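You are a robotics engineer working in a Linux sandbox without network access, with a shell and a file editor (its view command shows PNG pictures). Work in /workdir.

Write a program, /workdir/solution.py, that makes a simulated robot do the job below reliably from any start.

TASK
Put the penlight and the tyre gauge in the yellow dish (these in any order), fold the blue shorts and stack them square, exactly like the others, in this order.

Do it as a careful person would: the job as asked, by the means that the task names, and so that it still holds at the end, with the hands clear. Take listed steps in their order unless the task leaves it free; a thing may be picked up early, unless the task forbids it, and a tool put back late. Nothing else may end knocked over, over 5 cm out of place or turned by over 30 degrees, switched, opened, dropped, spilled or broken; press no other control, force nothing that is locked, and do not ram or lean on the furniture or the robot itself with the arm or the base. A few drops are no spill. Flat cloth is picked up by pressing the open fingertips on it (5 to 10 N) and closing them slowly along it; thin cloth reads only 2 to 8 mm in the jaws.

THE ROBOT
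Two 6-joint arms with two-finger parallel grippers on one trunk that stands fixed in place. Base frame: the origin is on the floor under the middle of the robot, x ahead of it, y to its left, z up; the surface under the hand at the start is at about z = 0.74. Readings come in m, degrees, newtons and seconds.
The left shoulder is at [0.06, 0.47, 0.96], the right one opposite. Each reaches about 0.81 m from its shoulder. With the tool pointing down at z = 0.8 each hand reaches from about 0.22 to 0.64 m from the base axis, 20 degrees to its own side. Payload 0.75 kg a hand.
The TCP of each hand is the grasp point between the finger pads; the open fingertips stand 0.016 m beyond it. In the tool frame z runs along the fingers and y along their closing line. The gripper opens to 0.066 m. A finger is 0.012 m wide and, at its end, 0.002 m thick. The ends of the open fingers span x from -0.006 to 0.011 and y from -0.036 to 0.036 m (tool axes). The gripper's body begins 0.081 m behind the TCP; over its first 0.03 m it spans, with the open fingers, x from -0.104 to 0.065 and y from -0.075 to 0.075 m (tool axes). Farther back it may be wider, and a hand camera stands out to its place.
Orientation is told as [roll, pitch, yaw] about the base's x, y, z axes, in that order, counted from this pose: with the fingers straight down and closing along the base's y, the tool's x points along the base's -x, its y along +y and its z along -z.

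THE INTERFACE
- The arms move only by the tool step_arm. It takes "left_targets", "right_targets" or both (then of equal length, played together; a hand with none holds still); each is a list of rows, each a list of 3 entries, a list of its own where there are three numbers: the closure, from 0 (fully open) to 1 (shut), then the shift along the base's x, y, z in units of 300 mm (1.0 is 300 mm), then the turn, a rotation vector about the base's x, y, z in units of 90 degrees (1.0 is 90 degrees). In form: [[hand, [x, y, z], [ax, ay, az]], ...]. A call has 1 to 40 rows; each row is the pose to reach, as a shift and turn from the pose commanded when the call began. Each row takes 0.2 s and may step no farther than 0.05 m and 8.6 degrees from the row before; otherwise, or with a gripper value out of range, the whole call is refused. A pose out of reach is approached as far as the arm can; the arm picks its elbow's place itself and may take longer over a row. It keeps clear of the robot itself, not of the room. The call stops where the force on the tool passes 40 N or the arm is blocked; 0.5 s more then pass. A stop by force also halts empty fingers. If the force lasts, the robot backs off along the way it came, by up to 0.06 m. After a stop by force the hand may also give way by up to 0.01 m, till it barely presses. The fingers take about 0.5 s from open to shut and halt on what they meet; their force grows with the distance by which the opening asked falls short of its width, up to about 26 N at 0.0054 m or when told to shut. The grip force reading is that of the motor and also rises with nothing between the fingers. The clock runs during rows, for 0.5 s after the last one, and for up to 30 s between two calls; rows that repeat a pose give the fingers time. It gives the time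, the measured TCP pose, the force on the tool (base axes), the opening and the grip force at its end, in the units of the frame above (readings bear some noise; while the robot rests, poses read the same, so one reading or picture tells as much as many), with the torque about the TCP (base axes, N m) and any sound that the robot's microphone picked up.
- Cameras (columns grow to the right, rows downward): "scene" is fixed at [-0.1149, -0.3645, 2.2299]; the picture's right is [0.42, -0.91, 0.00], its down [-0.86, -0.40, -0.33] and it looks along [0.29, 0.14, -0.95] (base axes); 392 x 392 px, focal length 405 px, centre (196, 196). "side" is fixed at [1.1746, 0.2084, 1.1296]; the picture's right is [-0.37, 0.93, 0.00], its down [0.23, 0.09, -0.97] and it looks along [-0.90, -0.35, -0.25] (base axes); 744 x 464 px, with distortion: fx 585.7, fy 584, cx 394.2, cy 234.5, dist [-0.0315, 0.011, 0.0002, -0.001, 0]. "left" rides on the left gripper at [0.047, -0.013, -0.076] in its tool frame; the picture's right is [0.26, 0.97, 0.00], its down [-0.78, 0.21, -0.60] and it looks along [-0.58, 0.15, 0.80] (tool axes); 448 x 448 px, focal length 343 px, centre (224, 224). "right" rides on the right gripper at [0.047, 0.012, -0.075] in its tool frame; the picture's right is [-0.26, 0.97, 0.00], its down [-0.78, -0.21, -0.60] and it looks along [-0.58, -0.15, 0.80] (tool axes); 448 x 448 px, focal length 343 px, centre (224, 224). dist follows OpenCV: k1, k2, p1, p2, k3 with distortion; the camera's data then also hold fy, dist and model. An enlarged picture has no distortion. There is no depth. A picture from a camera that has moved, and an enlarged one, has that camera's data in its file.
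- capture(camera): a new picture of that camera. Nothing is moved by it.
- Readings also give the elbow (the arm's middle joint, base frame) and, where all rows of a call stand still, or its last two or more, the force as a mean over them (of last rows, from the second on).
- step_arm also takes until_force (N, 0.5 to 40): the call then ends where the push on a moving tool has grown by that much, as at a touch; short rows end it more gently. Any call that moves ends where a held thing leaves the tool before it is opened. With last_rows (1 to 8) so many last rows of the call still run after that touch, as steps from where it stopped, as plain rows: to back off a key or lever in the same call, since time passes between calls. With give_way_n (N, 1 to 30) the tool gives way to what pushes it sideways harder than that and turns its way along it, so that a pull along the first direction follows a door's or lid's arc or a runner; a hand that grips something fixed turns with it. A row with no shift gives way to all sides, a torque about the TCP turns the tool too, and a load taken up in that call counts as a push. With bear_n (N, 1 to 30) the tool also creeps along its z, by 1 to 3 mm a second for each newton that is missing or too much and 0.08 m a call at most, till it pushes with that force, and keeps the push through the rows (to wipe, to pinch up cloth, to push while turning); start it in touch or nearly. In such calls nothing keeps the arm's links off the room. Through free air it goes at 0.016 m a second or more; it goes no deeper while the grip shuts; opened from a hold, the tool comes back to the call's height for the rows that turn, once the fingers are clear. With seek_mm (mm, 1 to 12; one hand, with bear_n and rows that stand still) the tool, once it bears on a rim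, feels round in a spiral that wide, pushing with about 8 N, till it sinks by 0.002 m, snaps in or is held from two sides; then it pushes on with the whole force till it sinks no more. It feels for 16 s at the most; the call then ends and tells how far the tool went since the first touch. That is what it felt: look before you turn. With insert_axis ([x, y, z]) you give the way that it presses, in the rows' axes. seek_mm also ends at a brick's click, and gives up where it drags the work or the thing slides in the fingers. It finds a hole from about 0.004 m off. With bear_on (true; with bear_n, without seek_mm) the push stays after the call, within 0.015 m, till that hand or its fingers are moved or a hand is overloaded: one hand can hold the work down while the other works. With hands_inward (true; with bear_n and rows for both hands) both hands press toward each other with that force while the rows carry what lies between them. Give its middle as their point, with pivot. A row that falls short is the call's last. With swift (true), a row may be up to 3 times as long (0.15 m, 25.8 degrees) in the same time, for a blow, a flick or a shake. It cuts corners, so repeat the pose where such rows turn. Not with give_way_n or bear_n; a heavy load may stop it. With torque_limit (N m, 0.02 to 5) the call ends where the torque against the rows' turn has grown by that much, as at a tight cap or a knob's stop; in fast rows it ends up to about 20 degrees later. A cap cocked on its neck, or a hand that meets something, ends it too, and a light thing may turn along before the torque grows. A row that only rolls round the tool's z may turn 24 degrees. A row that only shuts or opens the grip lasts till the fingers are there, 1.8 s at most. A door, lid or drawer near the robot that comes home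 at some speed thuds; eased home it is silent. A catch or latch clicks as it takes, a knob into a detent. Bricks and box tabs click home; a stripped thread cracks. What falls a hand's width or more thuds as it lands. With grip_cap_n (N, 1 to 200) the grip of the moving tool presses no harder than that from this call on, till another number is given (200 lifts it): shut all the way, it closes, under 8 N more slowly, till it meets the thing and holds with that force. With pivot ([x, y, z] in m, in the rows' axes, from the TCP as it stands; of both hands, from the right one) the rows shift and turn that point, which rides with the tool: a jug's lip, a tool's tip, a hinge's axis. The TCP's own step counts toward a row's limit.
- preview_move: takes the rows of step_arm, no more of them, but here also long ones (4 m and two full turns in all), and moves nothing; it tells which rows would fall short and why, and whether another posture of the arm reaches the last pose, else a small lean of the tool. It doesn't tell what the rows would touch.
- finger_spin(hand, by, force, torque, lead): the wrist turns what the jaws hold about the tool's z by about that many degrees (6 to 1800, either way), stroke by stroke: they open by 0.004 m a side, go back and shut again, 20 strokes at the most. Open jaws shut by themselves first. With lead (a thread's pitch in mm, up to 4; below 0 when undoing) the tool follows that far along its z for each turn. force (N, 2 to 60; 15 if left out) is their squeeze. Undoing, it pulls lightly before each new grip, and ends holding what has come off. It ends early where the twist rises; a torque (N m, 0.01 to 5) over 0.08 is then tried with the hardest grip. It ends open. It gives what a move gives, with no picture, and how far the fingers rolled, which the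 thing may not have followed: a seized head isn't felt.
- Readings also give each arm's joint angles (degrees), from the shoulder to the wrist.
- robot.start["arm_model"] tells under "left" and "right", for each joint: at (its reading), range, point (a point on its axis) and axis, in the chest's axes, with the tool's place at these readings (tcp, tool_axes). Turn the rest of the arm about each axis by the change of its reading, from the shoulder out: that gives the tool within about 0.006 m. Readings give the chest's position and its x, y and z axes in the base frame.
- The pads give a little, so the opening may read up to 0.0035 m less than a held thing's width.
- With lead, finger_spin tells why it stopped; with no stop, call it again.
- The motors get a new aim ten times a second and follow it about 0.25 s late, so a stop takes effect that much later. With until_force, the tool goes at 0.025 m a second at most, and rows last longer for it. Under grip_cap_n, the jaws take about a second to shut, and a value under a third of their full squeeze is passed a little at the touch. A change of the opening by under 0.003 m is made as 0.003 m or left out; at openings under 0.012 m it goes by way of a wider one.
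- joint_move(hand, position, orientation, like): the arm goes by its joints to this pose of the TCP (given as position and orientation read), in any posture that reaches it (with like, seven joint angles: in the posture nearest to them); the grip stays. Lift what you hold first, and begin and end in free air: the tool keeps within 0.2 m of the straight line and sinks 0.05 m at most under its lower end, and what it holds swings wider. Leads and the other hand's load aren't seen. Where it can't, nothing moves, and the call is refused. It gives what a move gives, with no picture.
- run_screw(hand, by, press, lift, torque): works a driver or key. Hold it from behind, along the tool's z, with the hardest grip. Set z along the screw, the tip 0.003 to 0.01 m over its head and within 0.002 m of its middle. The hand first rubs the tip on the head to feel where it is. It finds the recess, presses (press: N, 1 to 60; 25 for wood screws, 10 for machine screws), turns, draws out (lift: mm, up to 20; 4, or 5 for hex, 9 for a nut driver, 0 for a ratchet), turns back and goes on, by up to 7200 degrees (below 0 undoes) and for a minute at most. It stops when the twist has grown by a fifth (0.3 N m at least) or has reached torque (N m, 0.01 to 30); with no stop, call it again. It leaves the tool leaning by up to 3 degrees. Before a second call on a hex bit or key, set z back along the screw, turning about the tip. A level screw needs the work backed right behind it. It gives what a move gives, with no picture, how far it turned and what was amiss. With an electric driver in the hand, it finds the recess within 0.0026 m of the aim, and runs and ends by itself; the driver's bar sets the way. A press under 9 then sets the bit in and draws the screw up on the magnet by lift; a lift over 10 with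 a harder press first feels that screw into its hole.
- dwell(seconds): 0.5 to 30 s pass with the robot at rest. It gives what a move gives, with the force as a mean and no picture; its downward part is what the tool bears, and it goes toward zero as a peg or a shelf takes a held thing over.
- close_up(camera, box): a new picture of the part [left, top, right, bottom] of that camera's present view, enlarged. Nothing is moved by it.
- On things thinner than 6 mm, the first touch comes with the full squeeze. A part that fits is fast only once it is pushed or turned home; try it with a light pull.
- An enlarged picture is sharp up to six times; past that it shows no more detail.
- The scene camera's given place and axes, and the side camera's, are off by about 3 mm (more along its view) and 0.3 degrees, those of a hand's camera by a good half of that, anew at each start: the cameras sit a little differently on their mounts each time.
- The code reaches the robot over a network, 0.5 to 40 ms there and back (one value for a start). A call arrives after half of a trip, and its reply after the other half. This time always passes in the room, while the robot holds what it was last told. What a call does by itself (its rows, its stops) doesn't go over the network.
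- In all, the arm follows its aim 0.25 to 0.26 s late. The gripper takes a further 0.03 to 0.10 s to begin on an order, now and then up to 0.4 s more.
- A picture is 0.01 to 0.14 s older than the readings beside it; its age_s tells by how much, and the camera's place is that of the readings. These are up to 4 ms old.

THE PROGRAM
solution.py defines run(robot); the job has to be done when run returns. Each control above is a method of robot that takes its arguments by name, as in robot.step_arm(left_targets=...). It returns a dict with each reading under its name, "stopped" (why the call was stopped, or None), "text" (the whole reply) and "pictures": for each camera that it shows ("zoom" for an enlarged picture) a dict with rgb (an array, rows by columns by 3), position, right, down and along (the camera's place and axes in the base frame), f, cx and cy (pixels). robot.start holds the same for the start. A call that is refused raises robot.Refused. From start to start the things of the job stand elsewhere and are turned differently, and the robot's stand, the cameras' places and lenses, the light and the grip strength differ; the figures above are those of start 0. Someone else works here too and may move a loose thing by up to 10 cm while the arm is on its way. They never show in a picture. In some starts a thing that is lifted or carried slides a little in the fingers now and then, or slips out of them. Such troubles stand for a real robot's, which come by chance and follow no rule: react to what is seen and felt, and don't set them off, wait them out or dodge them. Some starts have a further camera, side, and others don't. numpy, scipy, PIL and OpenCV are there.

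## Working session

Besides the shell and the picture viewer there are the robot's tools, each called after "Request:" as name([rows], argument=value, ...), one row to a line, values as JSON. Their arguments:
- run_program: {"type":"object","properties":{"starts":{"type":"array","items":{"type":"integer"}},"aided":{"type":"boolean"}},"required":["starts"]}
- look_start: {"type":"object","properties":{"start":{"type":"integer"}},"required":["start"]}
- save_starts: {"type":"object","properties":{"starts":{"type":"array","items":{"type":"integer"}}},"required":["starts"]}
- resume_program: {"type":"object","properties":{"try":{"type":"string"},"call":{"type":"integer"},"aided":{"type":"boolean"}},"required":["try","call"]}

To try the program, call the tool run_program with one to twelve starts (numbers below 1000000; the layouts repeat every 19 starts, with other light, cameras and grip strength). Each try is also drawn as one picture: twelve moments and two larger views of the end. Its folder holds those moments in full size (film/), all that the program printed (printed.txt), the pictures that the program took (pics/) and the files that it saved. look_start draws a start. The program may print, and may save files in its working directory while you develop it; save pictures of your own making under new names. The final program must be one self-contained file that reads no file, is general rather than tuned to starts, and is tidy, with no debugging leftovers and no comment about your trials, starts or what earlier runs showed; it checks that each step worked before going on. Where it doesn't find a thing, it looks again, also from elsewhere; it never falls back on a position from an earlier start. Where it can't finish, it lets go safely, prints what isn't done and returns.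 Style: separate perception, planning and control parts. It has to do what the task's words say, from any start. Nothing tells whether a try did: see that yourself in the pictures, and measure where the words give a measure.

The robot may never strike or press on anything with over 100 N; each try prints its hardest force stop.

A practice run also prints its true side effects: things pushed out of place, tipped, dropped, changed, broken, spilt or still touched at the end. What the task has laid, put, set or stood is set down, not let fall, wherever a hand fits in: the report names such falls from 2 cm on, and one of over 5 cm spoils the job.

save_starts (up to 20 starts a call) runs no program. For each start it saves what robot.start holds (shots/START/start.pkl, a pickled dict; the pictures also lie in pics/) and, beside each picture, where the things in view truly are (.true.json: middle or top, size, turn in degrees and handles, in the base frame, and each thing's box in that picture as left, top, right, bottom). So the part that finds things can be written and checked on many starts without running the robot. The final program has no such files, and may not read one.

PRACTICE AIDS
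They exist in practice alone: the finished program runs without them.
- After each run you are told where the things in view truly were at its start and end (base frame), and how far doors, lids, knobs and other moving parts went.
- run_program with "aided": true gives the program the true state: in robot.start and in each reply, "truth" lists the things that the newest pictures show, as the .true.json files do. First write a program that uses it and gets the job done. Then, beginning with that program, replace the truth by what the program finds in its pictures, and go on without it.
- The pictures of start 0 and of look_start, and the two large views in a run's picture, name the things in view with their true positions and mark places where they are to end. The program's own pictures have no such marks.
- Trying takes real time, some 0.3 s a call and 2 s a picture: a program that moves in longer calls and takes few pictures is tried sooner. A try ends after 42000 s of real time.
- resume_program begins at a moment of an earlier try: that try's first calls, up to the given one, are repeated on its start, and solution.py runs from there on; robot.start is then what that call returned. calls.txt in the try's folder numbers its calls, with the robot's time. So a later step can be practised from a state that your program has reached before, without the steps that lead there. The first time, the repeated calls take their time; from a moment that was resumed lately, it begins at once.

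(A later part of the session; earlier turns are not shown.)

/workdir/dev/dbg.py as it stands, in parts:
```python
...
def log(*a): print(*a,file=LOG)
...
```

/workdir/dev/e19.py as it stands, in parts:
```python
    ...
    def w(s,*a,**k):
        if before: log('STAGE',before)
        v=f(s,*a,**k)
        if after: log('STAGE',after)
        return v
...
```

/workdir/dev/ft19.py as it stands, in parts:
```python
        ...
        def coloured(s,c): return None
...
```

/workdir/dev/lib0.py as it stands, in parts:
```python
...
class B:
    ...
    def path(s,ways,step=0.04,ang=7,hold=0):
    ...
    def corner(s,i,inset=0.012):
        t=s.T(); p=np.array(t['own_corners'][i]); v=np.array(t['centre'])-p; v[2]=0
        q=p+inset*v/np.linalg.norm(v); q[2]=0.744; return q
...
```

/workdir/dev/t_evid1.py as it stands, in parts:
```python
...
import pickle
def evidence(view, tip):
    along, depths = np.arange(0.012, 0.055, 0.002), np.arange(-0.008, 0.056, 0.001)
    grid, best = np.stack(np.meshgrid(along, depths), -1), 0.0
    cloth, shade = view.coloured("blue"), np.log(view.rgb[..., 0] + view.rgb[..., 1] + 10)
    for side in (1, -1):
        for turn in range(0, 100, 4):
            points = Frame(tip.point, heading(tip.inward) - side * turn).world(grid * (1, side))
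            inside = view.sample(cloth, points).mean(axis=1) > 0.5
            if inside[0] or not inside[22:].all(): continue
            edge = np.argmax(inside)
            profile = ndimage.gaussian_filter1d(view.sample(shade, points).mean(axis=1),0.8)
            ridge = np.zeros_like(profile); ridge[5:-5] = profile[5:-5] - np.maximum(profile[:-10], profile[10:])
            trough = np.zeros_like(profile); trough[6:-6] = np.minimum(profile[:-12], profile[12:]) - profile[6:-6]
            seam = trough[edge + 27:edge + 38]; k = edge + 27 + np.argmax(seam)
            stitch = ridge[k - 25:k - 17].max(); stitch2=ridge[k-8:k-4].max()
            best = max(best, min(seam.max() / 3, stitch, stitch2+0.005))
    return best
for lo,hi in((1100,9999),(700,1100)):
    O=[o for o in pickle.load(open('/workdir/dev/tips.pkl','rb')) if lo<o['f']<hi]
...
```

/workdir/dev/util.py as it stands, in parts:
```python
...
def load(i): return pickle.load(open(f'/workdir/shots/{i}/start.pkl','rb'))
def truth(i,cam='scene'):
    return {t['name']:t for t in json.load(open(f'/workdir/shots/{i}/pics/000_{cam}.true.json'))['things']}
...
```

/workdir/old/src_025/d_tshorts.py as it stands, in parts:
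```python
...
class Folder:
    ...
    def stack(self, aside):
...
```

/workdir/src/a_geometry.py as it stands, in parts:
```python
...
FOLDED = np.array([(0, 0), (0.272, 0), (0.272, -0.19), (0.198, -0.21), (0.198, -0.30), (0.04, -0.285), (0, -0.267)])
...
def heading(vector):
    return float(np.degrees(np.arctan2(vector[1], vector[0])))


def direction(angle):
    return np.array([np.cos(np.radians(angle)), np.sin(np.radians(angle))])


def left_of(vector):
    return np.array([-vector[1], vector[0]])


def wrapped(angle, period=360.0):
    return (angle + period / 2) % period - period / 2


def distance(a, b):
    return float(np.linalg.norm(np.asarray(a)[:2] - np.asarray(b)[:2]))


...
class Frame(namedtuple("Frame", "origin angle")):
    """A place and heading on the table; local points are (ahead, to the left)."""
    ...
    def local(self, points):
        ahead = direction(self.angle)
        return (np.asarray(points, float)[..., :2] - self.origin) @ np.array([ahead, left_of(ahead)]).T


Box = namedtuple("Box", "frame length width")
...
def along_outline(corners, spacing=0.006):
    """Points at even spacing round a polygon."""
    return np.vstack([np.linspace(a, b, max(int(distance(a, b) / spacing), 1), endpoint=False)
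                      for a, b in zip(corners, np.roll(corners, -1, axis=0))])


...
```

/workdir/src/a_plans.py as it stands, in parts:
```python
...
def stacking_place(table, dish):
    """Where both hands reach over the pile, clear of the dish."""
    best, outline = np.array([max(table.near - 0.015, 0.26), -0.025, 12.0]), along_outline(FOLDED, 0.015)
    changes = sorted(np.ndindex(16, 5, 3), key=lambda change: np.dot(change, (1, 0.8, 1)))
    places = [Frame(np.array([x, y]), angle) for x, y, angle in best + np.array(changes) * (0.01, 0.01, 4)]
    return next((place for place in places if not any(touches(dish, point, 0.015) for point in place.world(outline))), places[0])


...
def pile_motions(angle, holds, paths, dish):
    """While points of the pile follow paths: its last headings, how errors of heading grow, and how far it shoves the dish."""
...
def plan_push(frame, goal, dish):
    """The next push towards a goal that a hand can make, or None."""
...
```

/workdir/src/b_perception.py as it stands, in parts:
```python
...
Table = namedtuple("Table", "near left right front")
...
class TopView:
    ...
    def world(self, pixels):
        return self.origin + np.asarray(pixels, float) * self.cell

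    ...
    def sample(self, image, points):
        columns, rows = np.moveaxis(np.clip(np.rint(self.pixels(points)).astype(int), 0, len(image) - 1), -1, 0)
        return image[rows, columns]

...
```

View /workdir/view/a.png

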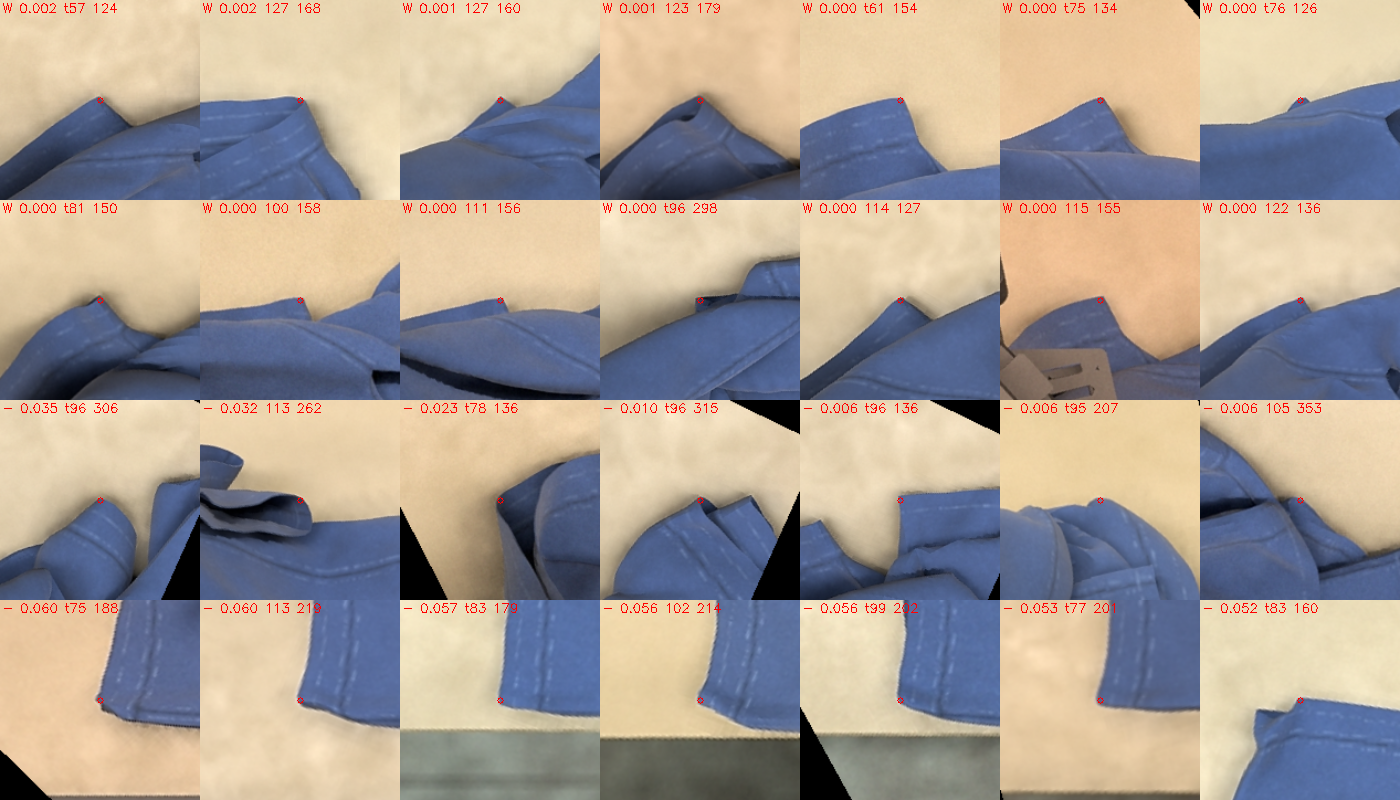

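```bash
cd /workdir && cat dev/ed.py && python3 - <<'E'
s=open('/workdir/dev/t_evid1.py').read()
a=s.index('def evidence'); b=s.index('for lo,hi')
s=s[:a]+'''def evidence(view, tip):
    """How clearly a row of stitches and, behind it, a dark seam run along an edge that starts at this corner."""
    cloth, shade = view.coloured("blue"), np.log(view.rgb[..., :2].sum(axis=-1) + 10)
    grid, best = np.stack(np.meshgrid(np.arange(0.01, 0.046, 0.002), np.arange(-0.008, 0.06, 0.001)), -1), 0.0
    for side in (1, -1):
        for turn in range(0, 100, 4):
            points = Frame(tip.point, heading(tip.inward) - side * turn).world(grid * (1, side))
            inside = view.sample(cloth, points).mean(axis=1) > 0.5
            edge = np.argmax(inside)
            if 0 < edge < 17 and inside[edge:].all():
                profile = ndimage.gaussian_filter1d(view.sample(shade, points).mean(axis=1), 0.8)[edge:]
                light = profile - np.maximum(np.roll(profile, 4), np.roll(profile, -4))
                dark = np.minimum(np.roll(profile, 6), np.roll(profile, -6)) - profile
                best = max(best, *(min(dark[seam] / 3, light[seam - 25:seam - 17].max(), light[seam - 8:seam - 3].max() + 0.005)
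                                   for seam in range(28, 44)))
    return best
'''+s[b:]
open('/workdir/dev/t_evid1.py','w').write(s)
E
time python3 dev/t_evid1.py; cat dev/ft19.py | head -80; cat dev/t_push.py
```

```text
def sub(path,a,b,cnt=1):
    path='/workdir/src/'+path; s=open(path).read(); assert a in s,(path,a[:60]); open(path,'w').write(s.replace(a,b) if cnt==0 else s.replace(a,b,cnt))
def between(path,a,b,new):
    path='/workdir/src/'+path; s=open(path).read(); i=s.index(a); j=s.index(b,i+1) if b else len(s); open(path,'w').write(s[:i]+new+s[j:])
81 hWWWWWWWWWWWW.WWWWWWWWWWWWWWWW.WWWWWWWWWWWW...W.WWW.WWh..WW..WWWW..W..hWWhhh.WWhh
[0.084, 0.048, 0.047, 0.043, 0.039, 0.034, 0.028, 0.021, 0.012, 0.009, 0.006, 0.004, 0.003, 0.002, 0.0, 0.0, 0.0]
458 W.W.W..WWWWWWW.WWWWWWWWWWWWWW....WW.WW..WWWWW.WW.WWWWWWWWWWWWWWWWWWW..WW..WWWWWWWWW.W.W.W..WWWWWWWWW.WWW..WWWWWWWWWWW..WWWWWWW.WWWW.WWW.WWWWWWWWWWWWWWWWWWWWWW.WW.WW.WWWWWWWWWWWWWW..WWWWWW.WWWWWWWWWWWWW.WWWWWWWW.WWWWWWWWWWWWWWWWWWWWWWWWWWWWWWWWW.WWWWWWhWWWWWWWWWWW.WWWW.WWWhWW.WWWWhW.W.WW...W.h..WW...h.W......Wh.h..WWh..W.Wh..W......W......W..W...hW.Wh...h..WW...W.........h..h....Wh.W..h.h....W..Whhh....hh.......hWW.h..WW..WWhhhhhh.h.....W.W..h.W...hW.WWhh
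[0.061, 0.051, 0.049, 0.047, 0.044, 0.042, 0.038, 0.028, 0.018, 0.01, 0.006, 0.004, 0.003, 0.002, 0.001, 0.0]
exec(open('/workdir/dev/fake.py').read())
import pickle; PILES=pickle.load(open('/workdir/dev/piles.pkl','rb'))
TR={2:(.665,.421,-2),4:(.6,.48,8),8:(.64,.48,0),13:(.645,.47,-6)}
for i in (map(int,sys.argv[1:]) if sys.argv[1:] else range(19)):
    f=Fake(i); r=Spy(f); log('=====',i); T=truth(i); w=Workplace(r); dish=Box(Frame(np.array(T['yellow dish inside']['top'][:2]),90.),.15,.104)
    t=T.get('grey laundry tray'); t=(*t['centre'][:2],t['yaw']) if t else TR[i]; tray=Box(Frame(np.array(t[:2]),t[2]),.3,.23); g=tray_aside(w.table,tray)
    w.tray=home=tray; w.pile=Frame(*PILES[i]); a=w.arms; Td=Tidier(w); w.look_for=lambda n:dish
    def las(*x,**k): a.park(); return None,None
    w.look_at_shorts=las
    seq=iter([tray,tray._replace(frame=g)]); w.look_at_tray=lambda:next(seq); tray=tray._replace(frame=g)
    def lp(goal): a.park(); w.pile=goal
    w.look_at_pile=lp; tip_near=lambda v,p:Tip(p,None,1); line=folding_line(dish); pa=pile_aside(w.table,w.pile,dish,line); E=[]
    def go(name,fn):
        log('STAGE',name)
        try: return fn()
        except Exception as ex:
            import traceback; E.append(name+':'+repr(ex)+str([l.name for l in traceback.extract_tb(ex.__traceback__)][2:5]))
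    go('room',lambda:(Td.slide_tray(g),Td.slide_pile(pa,0.03))); F=Folder(w,line)
    go('corner',lambda:F.pinch_tip('left',Tip(tray.frame.world((-0.05,0.105)),np.array([0,-1.]),1),0.747,0.026,t[2]+90,10))
    F.second_corner=lambda:Tip(a.position('left')[:2]+(0.115,-0.075),direction(160),1); w.hands.stretch=lambda l,p=0:{0.38:0.335,0.45:0.41,0.26:0.205}.get(l)
    go('spread',F.spread_waistband); sp=w.hands.span; w.hands.span=lambda:0.33; go('flat',F.lay_flat); w.hands.span=sp
    inner_hem_corners=lambda v,c,g:np.array([(F.front+.015,line-.008),(F.front+.015,line+.008)])
    class V:
        def coloured(s,c): return None
    w.cameras.hand_view=lambda *x,**k:V()
    far_edge=lambda v,c:Frame(np.array([0.56,line]),0.)
    go('halve',F.halve)
    x0=max(F.near+0.035,0.275)-0.03
    measure_strip=lambda v,c:(Frame(np.array([x0,0.235]),-90.),0.); strip_edge=lambda v,c,s,al,side:0. if side<0 else 0.245+0.1*(al-0.16)
    def cp(aside,hold):
        a.park(); fr=Frame(aside.world((0.105,-0.02)),aside.angle); return Box(fr,.28,.305),hold[:2]+(-0.012,0)
    F.check_pack=cp
    x=go('across',lambda:F.fold_across(stacking_place(w.table,dish))); go('fetch',lambda:Td.slide_pile(stacking_place(w.table,dish),0.02))
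    if x: go('stack',lambda:F.lay_on_pile(*x))
    a.park(); go('square',lambda:w.hands.drag('right',[at(w.pile.world(p),PILE_TOP+.012) for p in ((.13,-.145),(.15,-.13))]))
    def nf(): a.park(); raise Setback('x')
    w.find_shorts=nf
    go('off',F.take_off_pile); go('down',F.put_down); a.park()
    go('rpinch',lambda:F.pinch_tip('right',Tip(np.array([.45,-.15]),np.array([0,1.]),1),0.744,0.017,55,40)); go('rdown',F.put_down); a.park()
    seq=iter([tray,home]); go('tray',lambda:Td.slide_tray(home.frame)); a.park()
    go('rake',lambda:w.hands.push('right',*raking(np.array([0.225,-0.3])),tips_first=False)); a.park()
    go('rakel',lambda:w.hands.push('left',*raking(np.array([0.225,0.1])),tips_first=False)); a.park()
    print(i,round(f.t),np.array(w.table).round(2),g.origin.round(2),stacking_place(w.table,dish),round(line,2),(pa.origin-PILES[i][0]).round(2),E,flush=True)
exec(open('/workdir/dev/lib.py').read())
import pickle,time; PILES=pickle.load(open('/workdir/dev/piles.pkl','rb')); rng=np.random.default_rng(0)
for i in range(19):
    T=truth(i); d=np.array(T['yellow dish inside']['top'][:2]); dish=Box(Frame(d,90.),.15,.104); near=d[0]-0.085
    f=stacking_place(Table(near,0,0,0),dish); f0=f; goal=Frame(*PILES[i]); o=''; t0=time.time(); sh=0
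    for k in range(16):
        p=plan_push(f,goal,dish)
        if p is None or pile_offset(f,goal)<0.01: break
        hold=p.hold+rng.normal(0,0.008)*direction(p.side+90); st=f.world(hold); en=st+max(p.length+rng.normal(0,0.004),0)*p.way
        a,_,ov=pile_motions(f.angle,hold[None],np.linspace(st,en,8)[None],dish); f=Frame(Frame(en,a[0]).world(-hold),a[0]); sh=max(sh,ov.max()-0.02)
        o+=f" {p.hand[0]}{'>' if p.side==-90 else '^' if p.side==0 else 'v' if p.side==180 else '<'}{p.length*100:.0f}"
    print(i,f0.origin,o,'|',round(pile_offset(f,goal),3),(f.world(PILE_MIDDLE)-goal.world(PILE_MIDDLE)),round(f.angle-goal.angle),round(sh,3),round(time.time()-t0,1))
real	0m11.307s
user	0m10.444s
sys	0m0.914s
```

```bash
cd /workdir && cat > dev/t_push2.py <<'E'
exec(open('/workdir/dev/lib.py').read())
import ast
for d in sorted(glob.glob('/workdir/runs/0[23][0-9]_start*')):
    if not os.path.exists(d+'/log.txt'): continue
    L=open(d+'/log.txt').read().split('\n'); pile=None; push=None
    for l in L:
        m=re.search(r'= pile F\(\[(.*?)\] (.*?)\)',l)
        if m:
            new=Frame(np.array([float(x) for x in m[1].split()]),float(m[2]))
            if push and pile:
                h,side,hold,start,way,length=push; hold,start,way=map(np.array,(hold,start,way))
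                moved=new.world(hold)-start; a,_,_=pile_motions(pile.angle,hold[None],np.linspace(start,start+length*way,8)[None],Box(Frame(np.zeros(2),0),.1,.1))
                print(d[-3:],h,'side',side*10 if abs(side)<10 else side,hold,'skew',round(wrapped(heading(way)-pile.angle,90)),'len',length,'moved',round(moved@way,3),'aside',round(moved@left_of(way),3),'turn',round(new.angle-pile.angle),'model',round(a[0]-pile.angle))
            pile=new; push=None
        m=re.search(r'= plan_push \((\w+), (.*)\)',l)
        if m: push=(m[1],*ast.literal_eval(m[2]))
E
python3 dev/t_push2.py; grep -h "push" runs/025_start76/log.txt | head -5
```

```text
123 right side -90.0 [0.03 0.  ] skew 0 len 0.15 moved 0.165 aside 0.007 turn 32 model 22
123 right side -90.0 [0.23 0.  ] skew 0 len 0.15 moved 0.158 aside 0.006 turn -29 model -22
123 right side 90.0 [ 0.07 -0.29] skew 15 len 0.15 moved 0.163 aside -0.001 turn -36 model -24
123 left side -90.0 [0.055 0.   ] skew 0 len 0.06 moved 0.056 aside 0.014 turn 10 model 7
123 right side 90.0 [ 0.16 -0.29] skew 15 len 0.15 moved 0.154 aside -0.007 turn -6 model -3
123 left side -90.0 [0.105 0.   ] skew -15 len 0.15 moved 0.147 aside 0.004 turn 28 model 18
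123 right side 90.0 [ 0.1  -0.29] skew 15 len 0.15 moved 0.153 aside -0.005 turn -28 model -19
123 left side -90.0 [0.105 0.   ] skew -15 len 0.15 moved 0.147 aside 0.009 turn 30 model 18
123 right side 90.0 [ 0.16 -0.29] skew 15 len 0.15 moved 0.145 aside -0.04 turn -4 model -3
123 left side -90.0 [0.205 0.   ] skew -15 len 0.1 moved 0.101 aside 0.001 turn -5 model -6
123 left side -90.0 [0.155 0.   ] skew 0 len 0.035 moved 0.034 aside -0.0 turn 0 model -1
123 right side -90.0 [0.205 0.   ] skew 15 len 0.1 moved 0.134 aside 0.003 turn -20 model -17
123 right side -90.0 [0.105 0.   ] skew 0 len 0.15 moved 0.153 aside 0.002 turn 20 model 7
123 right side 90.0 [ 0.16 -0.29] skew 15 len 0.15 moved 0.176 aside -0.007 turn -14 model -3
123 right side -90.0 [0.105 0.   ] skew 0 len 0.15 moved 0.15 aside 0.005 turn 18 model 7
123 right side 90.0 [ 0.13 -0.29] skew 15 len 0.15 moved 0.15 aside -0.01 turn -16 model -11
STAGE push Frame(origin=array([ 0.535, -0.481]), angle=np.float64(-4.035417759393482))
   = plan_push (left, -90.000, [0.105, 0.0], [0.37, 0.007], [0.338, -0.941], 0.150)
#256 [393.7 rt2715] approach<push | l [0.354 0.054 0.841] e[-3  5  0] F[-3  3  1] o0.0078 g0 y-57 t35
#257 [394.5 rt2716] lower<push | l [0.355 0.051 0.821] e[-4  7  0] F[-2  4  1] o0.0078 g0 y-57 t35
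#258 [396.5 rt2730] lower<push | l [0.358 0.048 0.767] e[-3  5  0] F[-2  3  3] o0.0068 g0 y-57 t35
```

```bash
cd /workdir && grep -h "plan_push\|= pile\|pile F\|Frame(origin" runs/025_start{76,77,81,83}/log.txt | cut -c1-150 | head -50; cat > dev/t_push3.py <<'E'
exec(open('/workdir/dev/lib.py').read())
import ast
D=[]
for d in sorted(glob.glob('/workdir/runs/0[23][0-9]_start*')):
    if not os.path.exists(d+'/log.txt'): continue
    L=open(d+'/log.txt').read().split('\n'); pile=None; push=None
    for l in L:
        m=re.search(r'= pile F\(\[(.*?)\] (.*?)\)',l)
        if m:
            new=Frame(np.array([float(x) for x in m[1].split()]),float(m[2]))
            if push and pile:
                kind,hold,path=push
                if kind=='push': path=np.linspace(path[0],new.world(hold),10)
                D.append((kind,pile.angle,hold,path,new.angle))
            pile=new; push=None
        m=re.search(r'= plan_push \((\w+), (.*)\)',l)
        if m: v=ast.literal_eval(m[2]); push=('push',np.array(v[1]),[np.array(v[2])])
        m=re.search(r'= plan_drag (.*)',l)
        if m and pile:
            P=np.array(eval(re.sub(r'\[\s+','[',m[1]),{'array':np.array})); push=('drag',pile.local(P[0]),np.vstack([np.linspace(P[0],P[1],6),np.linspace(P[1],P[2],6)]))
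def res(x,kind):
    global PILE_MIDDLE,PILE_GYRATION
    PILE_MIDDLE,PILE_GYRATION=x[:2],x[2]
    return np.array([pile_motions(a,h[None],p[None],Box(Frame(np.zeros(2),0),.1,.1))[0][0]-b for k,a,h,p,b in D if k==kind])
for kind in('push','drag'):
    print(kind,res(np.array([.13,-.145,.125]),kind).round())
    f=optimize.least_squares(res,[.13,-.145,.125],args=(kind,),loss='soft_l1',f_scale=2); print(f.x,f.fun.round())
E
python3 dev/t_push3.py
```

```text
STAGE packed Frame(origin=array([0.286, 0.235]), angle=5.0)
STAGE push Frame(origin=array([ 0.535, -0.481]), angle=np.float64(-4.035417759393482))
   = plan_push (left, -90.000, [0.105, 0.0], [0.37, 0.007], [0.338, -0.941], 0.150)
   = plan_push (right, 0.000, [0.0, -0.07], [0.323, -0.223], [0.982, -0.19], 0.150)
   = plan_push (right, -90.000, [0.08, 0.0], [0.553, -0.186], [0.184, -0.983], 0.150)
   = plan_push (right, -90.000, [0.155, 0.0], [0.651, -0.308], [0.377, -0.926], 0.150)
   = plan_push (right, -90.000, [0.03, 0.0], [0.583, -0.42], [-0.268, -0.963], 0.060)
   = plan_push None
STAGE packed Frame(origin=array([0.28 , 0.235]), angle=5.0)
STAGE push Frame(origin=array([ 0.403, -0.112]), angle=np.float64(-2.962978865726342))
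   = plan_push (right, 0.000, [0.0, -0.045], [0.309, -0.055], [0.925, 0.38], 0.150)
   = plan_push (right, 90.000, [0.16, -0.29], [0.581, -0.271], [-0.174, 0.985], 0.060)
   = plan_push (left, 0.000, [0.0, -0.22], [0.361, -0.084], [0.714, -0.7], 0.035)
   = plan_push (left, -90.000, [0.055, 0.0], [0.518, 0.073], [-0.39, -0.921], 0.150)
   = plan_push (right, 90.000, [0.16, -0.29], [0.604, -0.34], [-0.401, 0.916], 0.100)
   = plan_push (left, -90.000, [0.13, 0.0], [0.52, 0.048], [-0.233, -0.972], 0.100)
   = plan_push (right, 90.000, [0.16, -0.29], [0.587, -0.339], [-0.446, 0.895], 0.018)
   = plan_push (right, -90.000, [0.18, 0.0], [0.545, -0.031], [0.429, -0.903], 0.100)
   = plan_push (right, 90.000, [0.16, -0.29], [0.547, -0.438], [-0.164, 0.987], 0.035)
   = plan_push (left, -90.000, [0.055, 0.0], [0.471, -0.093], [-0.38, -0.925], 0.018)
   = plan_push (left, -90.000, [0.055, 0.0], [0.465, -0.1], [-0.343, -0.939], 0.018)
   = plan_push None
STAGE packed Frame(origin=array([0.28 , 0.235]), angle=5.0)
STAGE push Frame(origin=array([ 0.32 , -0.219]), angle=np.float64(23.40592567504487))
   = plan_push (right, 90.000, [0.16, -0.29], [0.43, -0.295], [0.265, 0.964], 0.060)
   = plan_push (left, -90.000, [0.055, 0.0], [0.311, 0.04], [0.109, -0.994], 0.150)
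   = plan_push (right, -90.000, [0.23, 0.0], [0.478, -0.027], [0.589, -0.808], 0.150)
   = plan_push (right, -90.000, [0.23, 0.0], [0.508, -0.053], [0.295, -0.956], 0.100)
   = plan_push (right, 0.000, [0.0, -0.17], [0.389, -0.437], [0.547, 0.837], 0.035)
   = plan_push (right, -90.000, [0.23, 0.0], [0.475, -0.125], [0.832, -0.554], 0.100)
   = plan_push (right, 90.000, [0.16, -0.29], [0.567, -0.508], [-0.169, 0.986], 0.100)
   = plan_push (right, -90.000, [0.105, 0.0], [0.428, -0.112], [-0.045, -0.999], 0.100)
   = plan_push (right, 90.000, [0.13, -0.29], [0.58, -0.467], [-0.659, 0.752], 0.035)
   = plan_push None
STAGE packed Frame(origin=array([0.33 , 0.235]), angle=5.0)
STAGE push Frame(origin=array([ 0.461, -0.397]), angle=np.float64(-3.947847161137247))
   = plan_push (left, -90.000, [0.03, 0.0], [0.299, 0.005], [0.116, -0.993], 0.150)
   = plan_push (right, -90.000, [0.155, 0.0], [0.377, -0.099], [0.87, -0.494], 0.150)
   = plan_push (right, -90.000, [0.18, 0.0], [0.528, -0.167], [0.684, -0.73], 0.150)
   = plan_push (right, -90.000, [0.13, 0.0], [0.578, -0.283], [0.234, -0.972], 0.100)
   = plan_push (right, -90.000, [0.03, 0.0], [0.495, -0.377], [-0.124, -0.992], 0.018)
   = plan_push None
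push [ -8.   4.   9.  -7.   6. -11.  10. -15.  13.  -1.  -2.  -4. -13.  13. -11.   8.]
[ 0.158 -0.134  0.097] [ 0.  1.  2. -4. -5.  1.  1. -3.  5.  2. -0. -7. -0.  1.  1. -3.]
drag [-11.   2.  -1.  -5.  -2.  32.   7.   1.  -1.  12.   8.  -1.  -7.  -4.  -5.  -6.  -5.  -6. -21. -23.  10.  -0.  -5.   1.  -1.   3.   0.   1.   4.  -0.  -1.  -1.   3.   4.   1.  -2.  13.   9.  -0.
  -1.  -0.  -4.  -0.   1.   2.   0. -10.   1.  -6.   0.  -2.  -0.  -0.  15.   6.  -1.  -3.   1.]
[ 0.135 -0.142  0.14 ] [ -6.   3.  -4. -15.  -2.  38.   2.   1.  -2.   9.   4.  -2.  -3.  -3.  -3.  -4.  -4.  -4. -19. -21.   0.  -1.   1.   2.  -1.   3.  -0.   2.  -0.  -1.   2.  -2.   4.  -0.   0.   2.  15.   8.  -2.
   0.   1.  -5.   0.   0.  -0.   1.  -4.   1.  -8.   1.  -4.   1.  -1.  11.   2.  -2.  -3.   2.]
```

```bash
cd /workdir && nproc && cat > dev/t_push.py <<'E'
exec(open('/workdir/dev/lib.py').read())
import pickle,time,multiprocessing as mp; PILES=pickle.load(open('/workdir/dev/piles.pkl','rb'))
if len(sys.argv)>2: exec(open(sys.argv[2]).read())
def inside_depth(f,dish):
    "how deep the pile's outline is in the dish, and the way out"
    p=dish.frame.local(f.world(along_outline(FOLDED,0.01))); d=np.array([dish.length,dish.width])/2-np.abs(p); k=np.argmax(d.min(1)); ax=np.argmin(d[k])
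    v=np.zeros(2); v[ax]=-np.sign(p[k,ax])*max(d[k].min(),0); return dish.frame.world(v)-dish.frame.origin
def trial(a):
    i,seed=a; rng=np.random.default_rng(100*seed+i)
    T=truth(i); d=np.array(T['yellow dish inside']['top'][:2]); dish=Box(Frame(d,90.),.15,.104); near=d[0]-0.085
    f=stacking_place(Table(near,0,0,0),dish); f=Frame(f.origin+rng.normal(0,0.008,2),f.angle+rng.normal(0,2)); home=Frame(*PILES[i]); o=''; t0=time.time()
    c=np.array([0.145,-0.14])+rng.normal(0,0.011,2); g=rng.uniform(0.095,0.135); play={}; bias={s:rng.normal(0.006,0.008) for s in(0,90,-90,180)}; tdish=dish
    for k in range(MAXP):
        seen=Frame(f.origin+rng.normal(0,0.002,2),f.angle+rng.normal(0,0.7))
        p=plan_push(seen,home,dish)
        if p is None: break
        hold=p.hold+rng.normal(0,0.007)*direction(p.side+90); L=max(p.length+rng.normal(0,0.005)+bias.pop(p.side,0),0); way=p.way+rng.normal(0,0.04)*left_of(p.way)
        for _ in range(15):
            arm=f.world(hold)-f.world(c); st=way*L/15; P=f.world(hold)+st
            ang=f.angle+np.degrees((arm[0]*st[1]-arm[1]*st[0])/(g*g+arm@arm)); f=Frame(Frame(P,ang).world(-hold),ang)
            tdish=tdish._replace(frame=Frame(tdish.frame.origin+inside_depth(f,tdish),90.))
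        o+=f" {p.hand[0]}{'>' if p.side==-90 else '^' if p.side==0 else 'v' if p.side==180 else '<'}{p.length*100:.0f}"
    return i,k,distance(f.world(PILE_MIDDLE),home.world(PILE_MIDDLE)),f.angle-home.angle,distance(tdish.frame.origin,d),o,(time.time()-t0)/(k+1)
MAXP=globals().get('MAXP',16)
with mp.Pool(4) as P: R=P.map(trial,[(i,s) for i in range(19) for s in range(int(sys.argv[1]))])
for i in range(19):
    r=[x for x in R if x[0]==i]; w=max(r,key=lambda x:max(x[2],x[4])); print(i,'n',[x[1] for x in r],'gap',[int(1000*x[2]) for x in r],'ang',[int(x[3]) for x in r],'dish',[int(1000*x[4]) for x in r],w[5][:60])
A=np.array([x[1:5] for x in R]); print('mean n',A[:,0].mean().round(1),'bad',((A[:,1]>0.04)|(abs(A[:,2])>25)|(A[:,3]>0.035)).sum(),'of',len(A),'t',np.mean([x[6] for x in R]).round(2))
E
time OMP_NUM_THREADS=1 python3 dev/t_push.py 4
```

```text
2
0 n [5, 5, 5, 6] gap [8, 8, 5, 0] ang [0, 14, 0, 0] dish [0, 0, 0, 0]  r>15 r>15 r>15 r>10 r>6
1 n [6, 5, 7, 3] gap [7, 8, 6, 4] ang [0, 2, -1, 7] dish [0, 0, 0, 0]  l>10 r>15 r>4 r<6 r>2
2 n [5, 7, 6, 5] gap [7, 8, 9, 9] ang [0, 1, 0, -1] dish [0, 0, 0, 0]  r^15 l>10 r>15 r>10 r<2
3 n [4, 6, 9, 10] gap [3, 9, 3, 0] ang [0, 0, 0, 0] dish [0, 0, 0, 0]  r>15 r>15 r>15 r>6 r>4 r<4
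4 n [5, 7, 7, 5] gap [10, 7, 60, 7] ang [8, 0, 15, 3] dish [0, 0, 0, 0]  r^10 l>6 r>15 r>15 r<10 r>6 r>10
5 n [7, 14, 4, 5] gap [8, 6, 8, 3] ang [0, 1, 0, 0] dish [0, 0, 0, 0]  l>15 r>15 r<10 r>4
6 n [10, 6, 3, 7] gap [6, 5, 9, 4] ang [0, -3, 0, 0] dish [0, 0, 0, 0]  r>15 r>15 r>15
7 n [6, 15, 4, 5] gap [2, 59, 2, 2] ang [1, 8, 2, 1] dish [0, 0, 0, 0]  r>15 r>15 r>15 r>6 r>2 r>1 r>2 r<4 r>6 r>6 r<10 r>10 r<15 r
8 n [6, 6, 6, 4] gap [12, 1, 11, 5] ang [31, 14, 17, -1] dish [0, 0, 0, 0]  r^10 r^4 l>10 r>15 r>10 r<2
9 n [5, 4, 8, 6] gap [6, 5, 8, 0] ang [8, 8, 0, 8] dish [0, 0, 0, 0]  l>6 r>15 r>4 r<6 r>2 r<2 r>4 r<1
10 n [6, 12, 8, 11] gap [2, 0, 7, 0] ang [-1, 0, -3, 0] dish [0, 0, 0, 0]  r>15 r>15 r>10 r>15 r<6 r>6 r>4 r<4
11 n [6, 4, 5, 4] gap [5, 8, 3, 3] ang [0, 0, 4, 0] dish [0, 0, 0, 0]  r>15 r>15 r>15 r>4
12 n [5, 4, 15, 4] gap [2, 1, 3, 3] ang [-1, 1, -1, -2] dish [0, 0, 0, 0]  r>15 r>15 r<1 r>2
13 n [5, 5, 5, 7] gap [18, 1, 17, 21] ang [26, 3, -5, 22] dish [0, 0, 0, 0]  r^15 l>6 l>10 l>1 r>15 r<4 r<1
14 n [6, 7, 5, 6] gap [3, 1, 5, 5] ang [0, 0, 0, -1] dish [0, 0, 0, 0]  r>15 r>15 r>10 r<2 r>2
15 n [5, 15, 5, 5] gap [0, 204, 2, 6] ang [0, -11, 1, 1] dish [0, 0, 0, 0]  r^10 r>15 r>15 r>10 r<6 r>10 r<10 r>15 r<15 r>10 r>4 r<10 r
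16 n [7, 8, 13, 6] gap [4, 9, 2, 8] ang [0, 0, 0, 0] dish [0, 0, 0, 0]  r>15 r>15 r>15 r^1 r>1 r<2 r>4 r<2
17 n [5, 5, 8, 4] gap [0, 1, 2, 6] ang [0, -6, 0, 0] dish [0, 0, 0, 0]  r>15 r>15 r>15 r>2
18 n [9, 5, 7, 6] gap [4, 2, 10, 1] ang [1, 1, 2, -1] dish [0, 0, 0, 0]  r>15 r>15 r>15 r>10 r>10 r<6 r>2
mean n 6.5 bad 5 of 76 t 0.88
real	2m12.373s
user	3m55.355s
sys	0m23.269s
```

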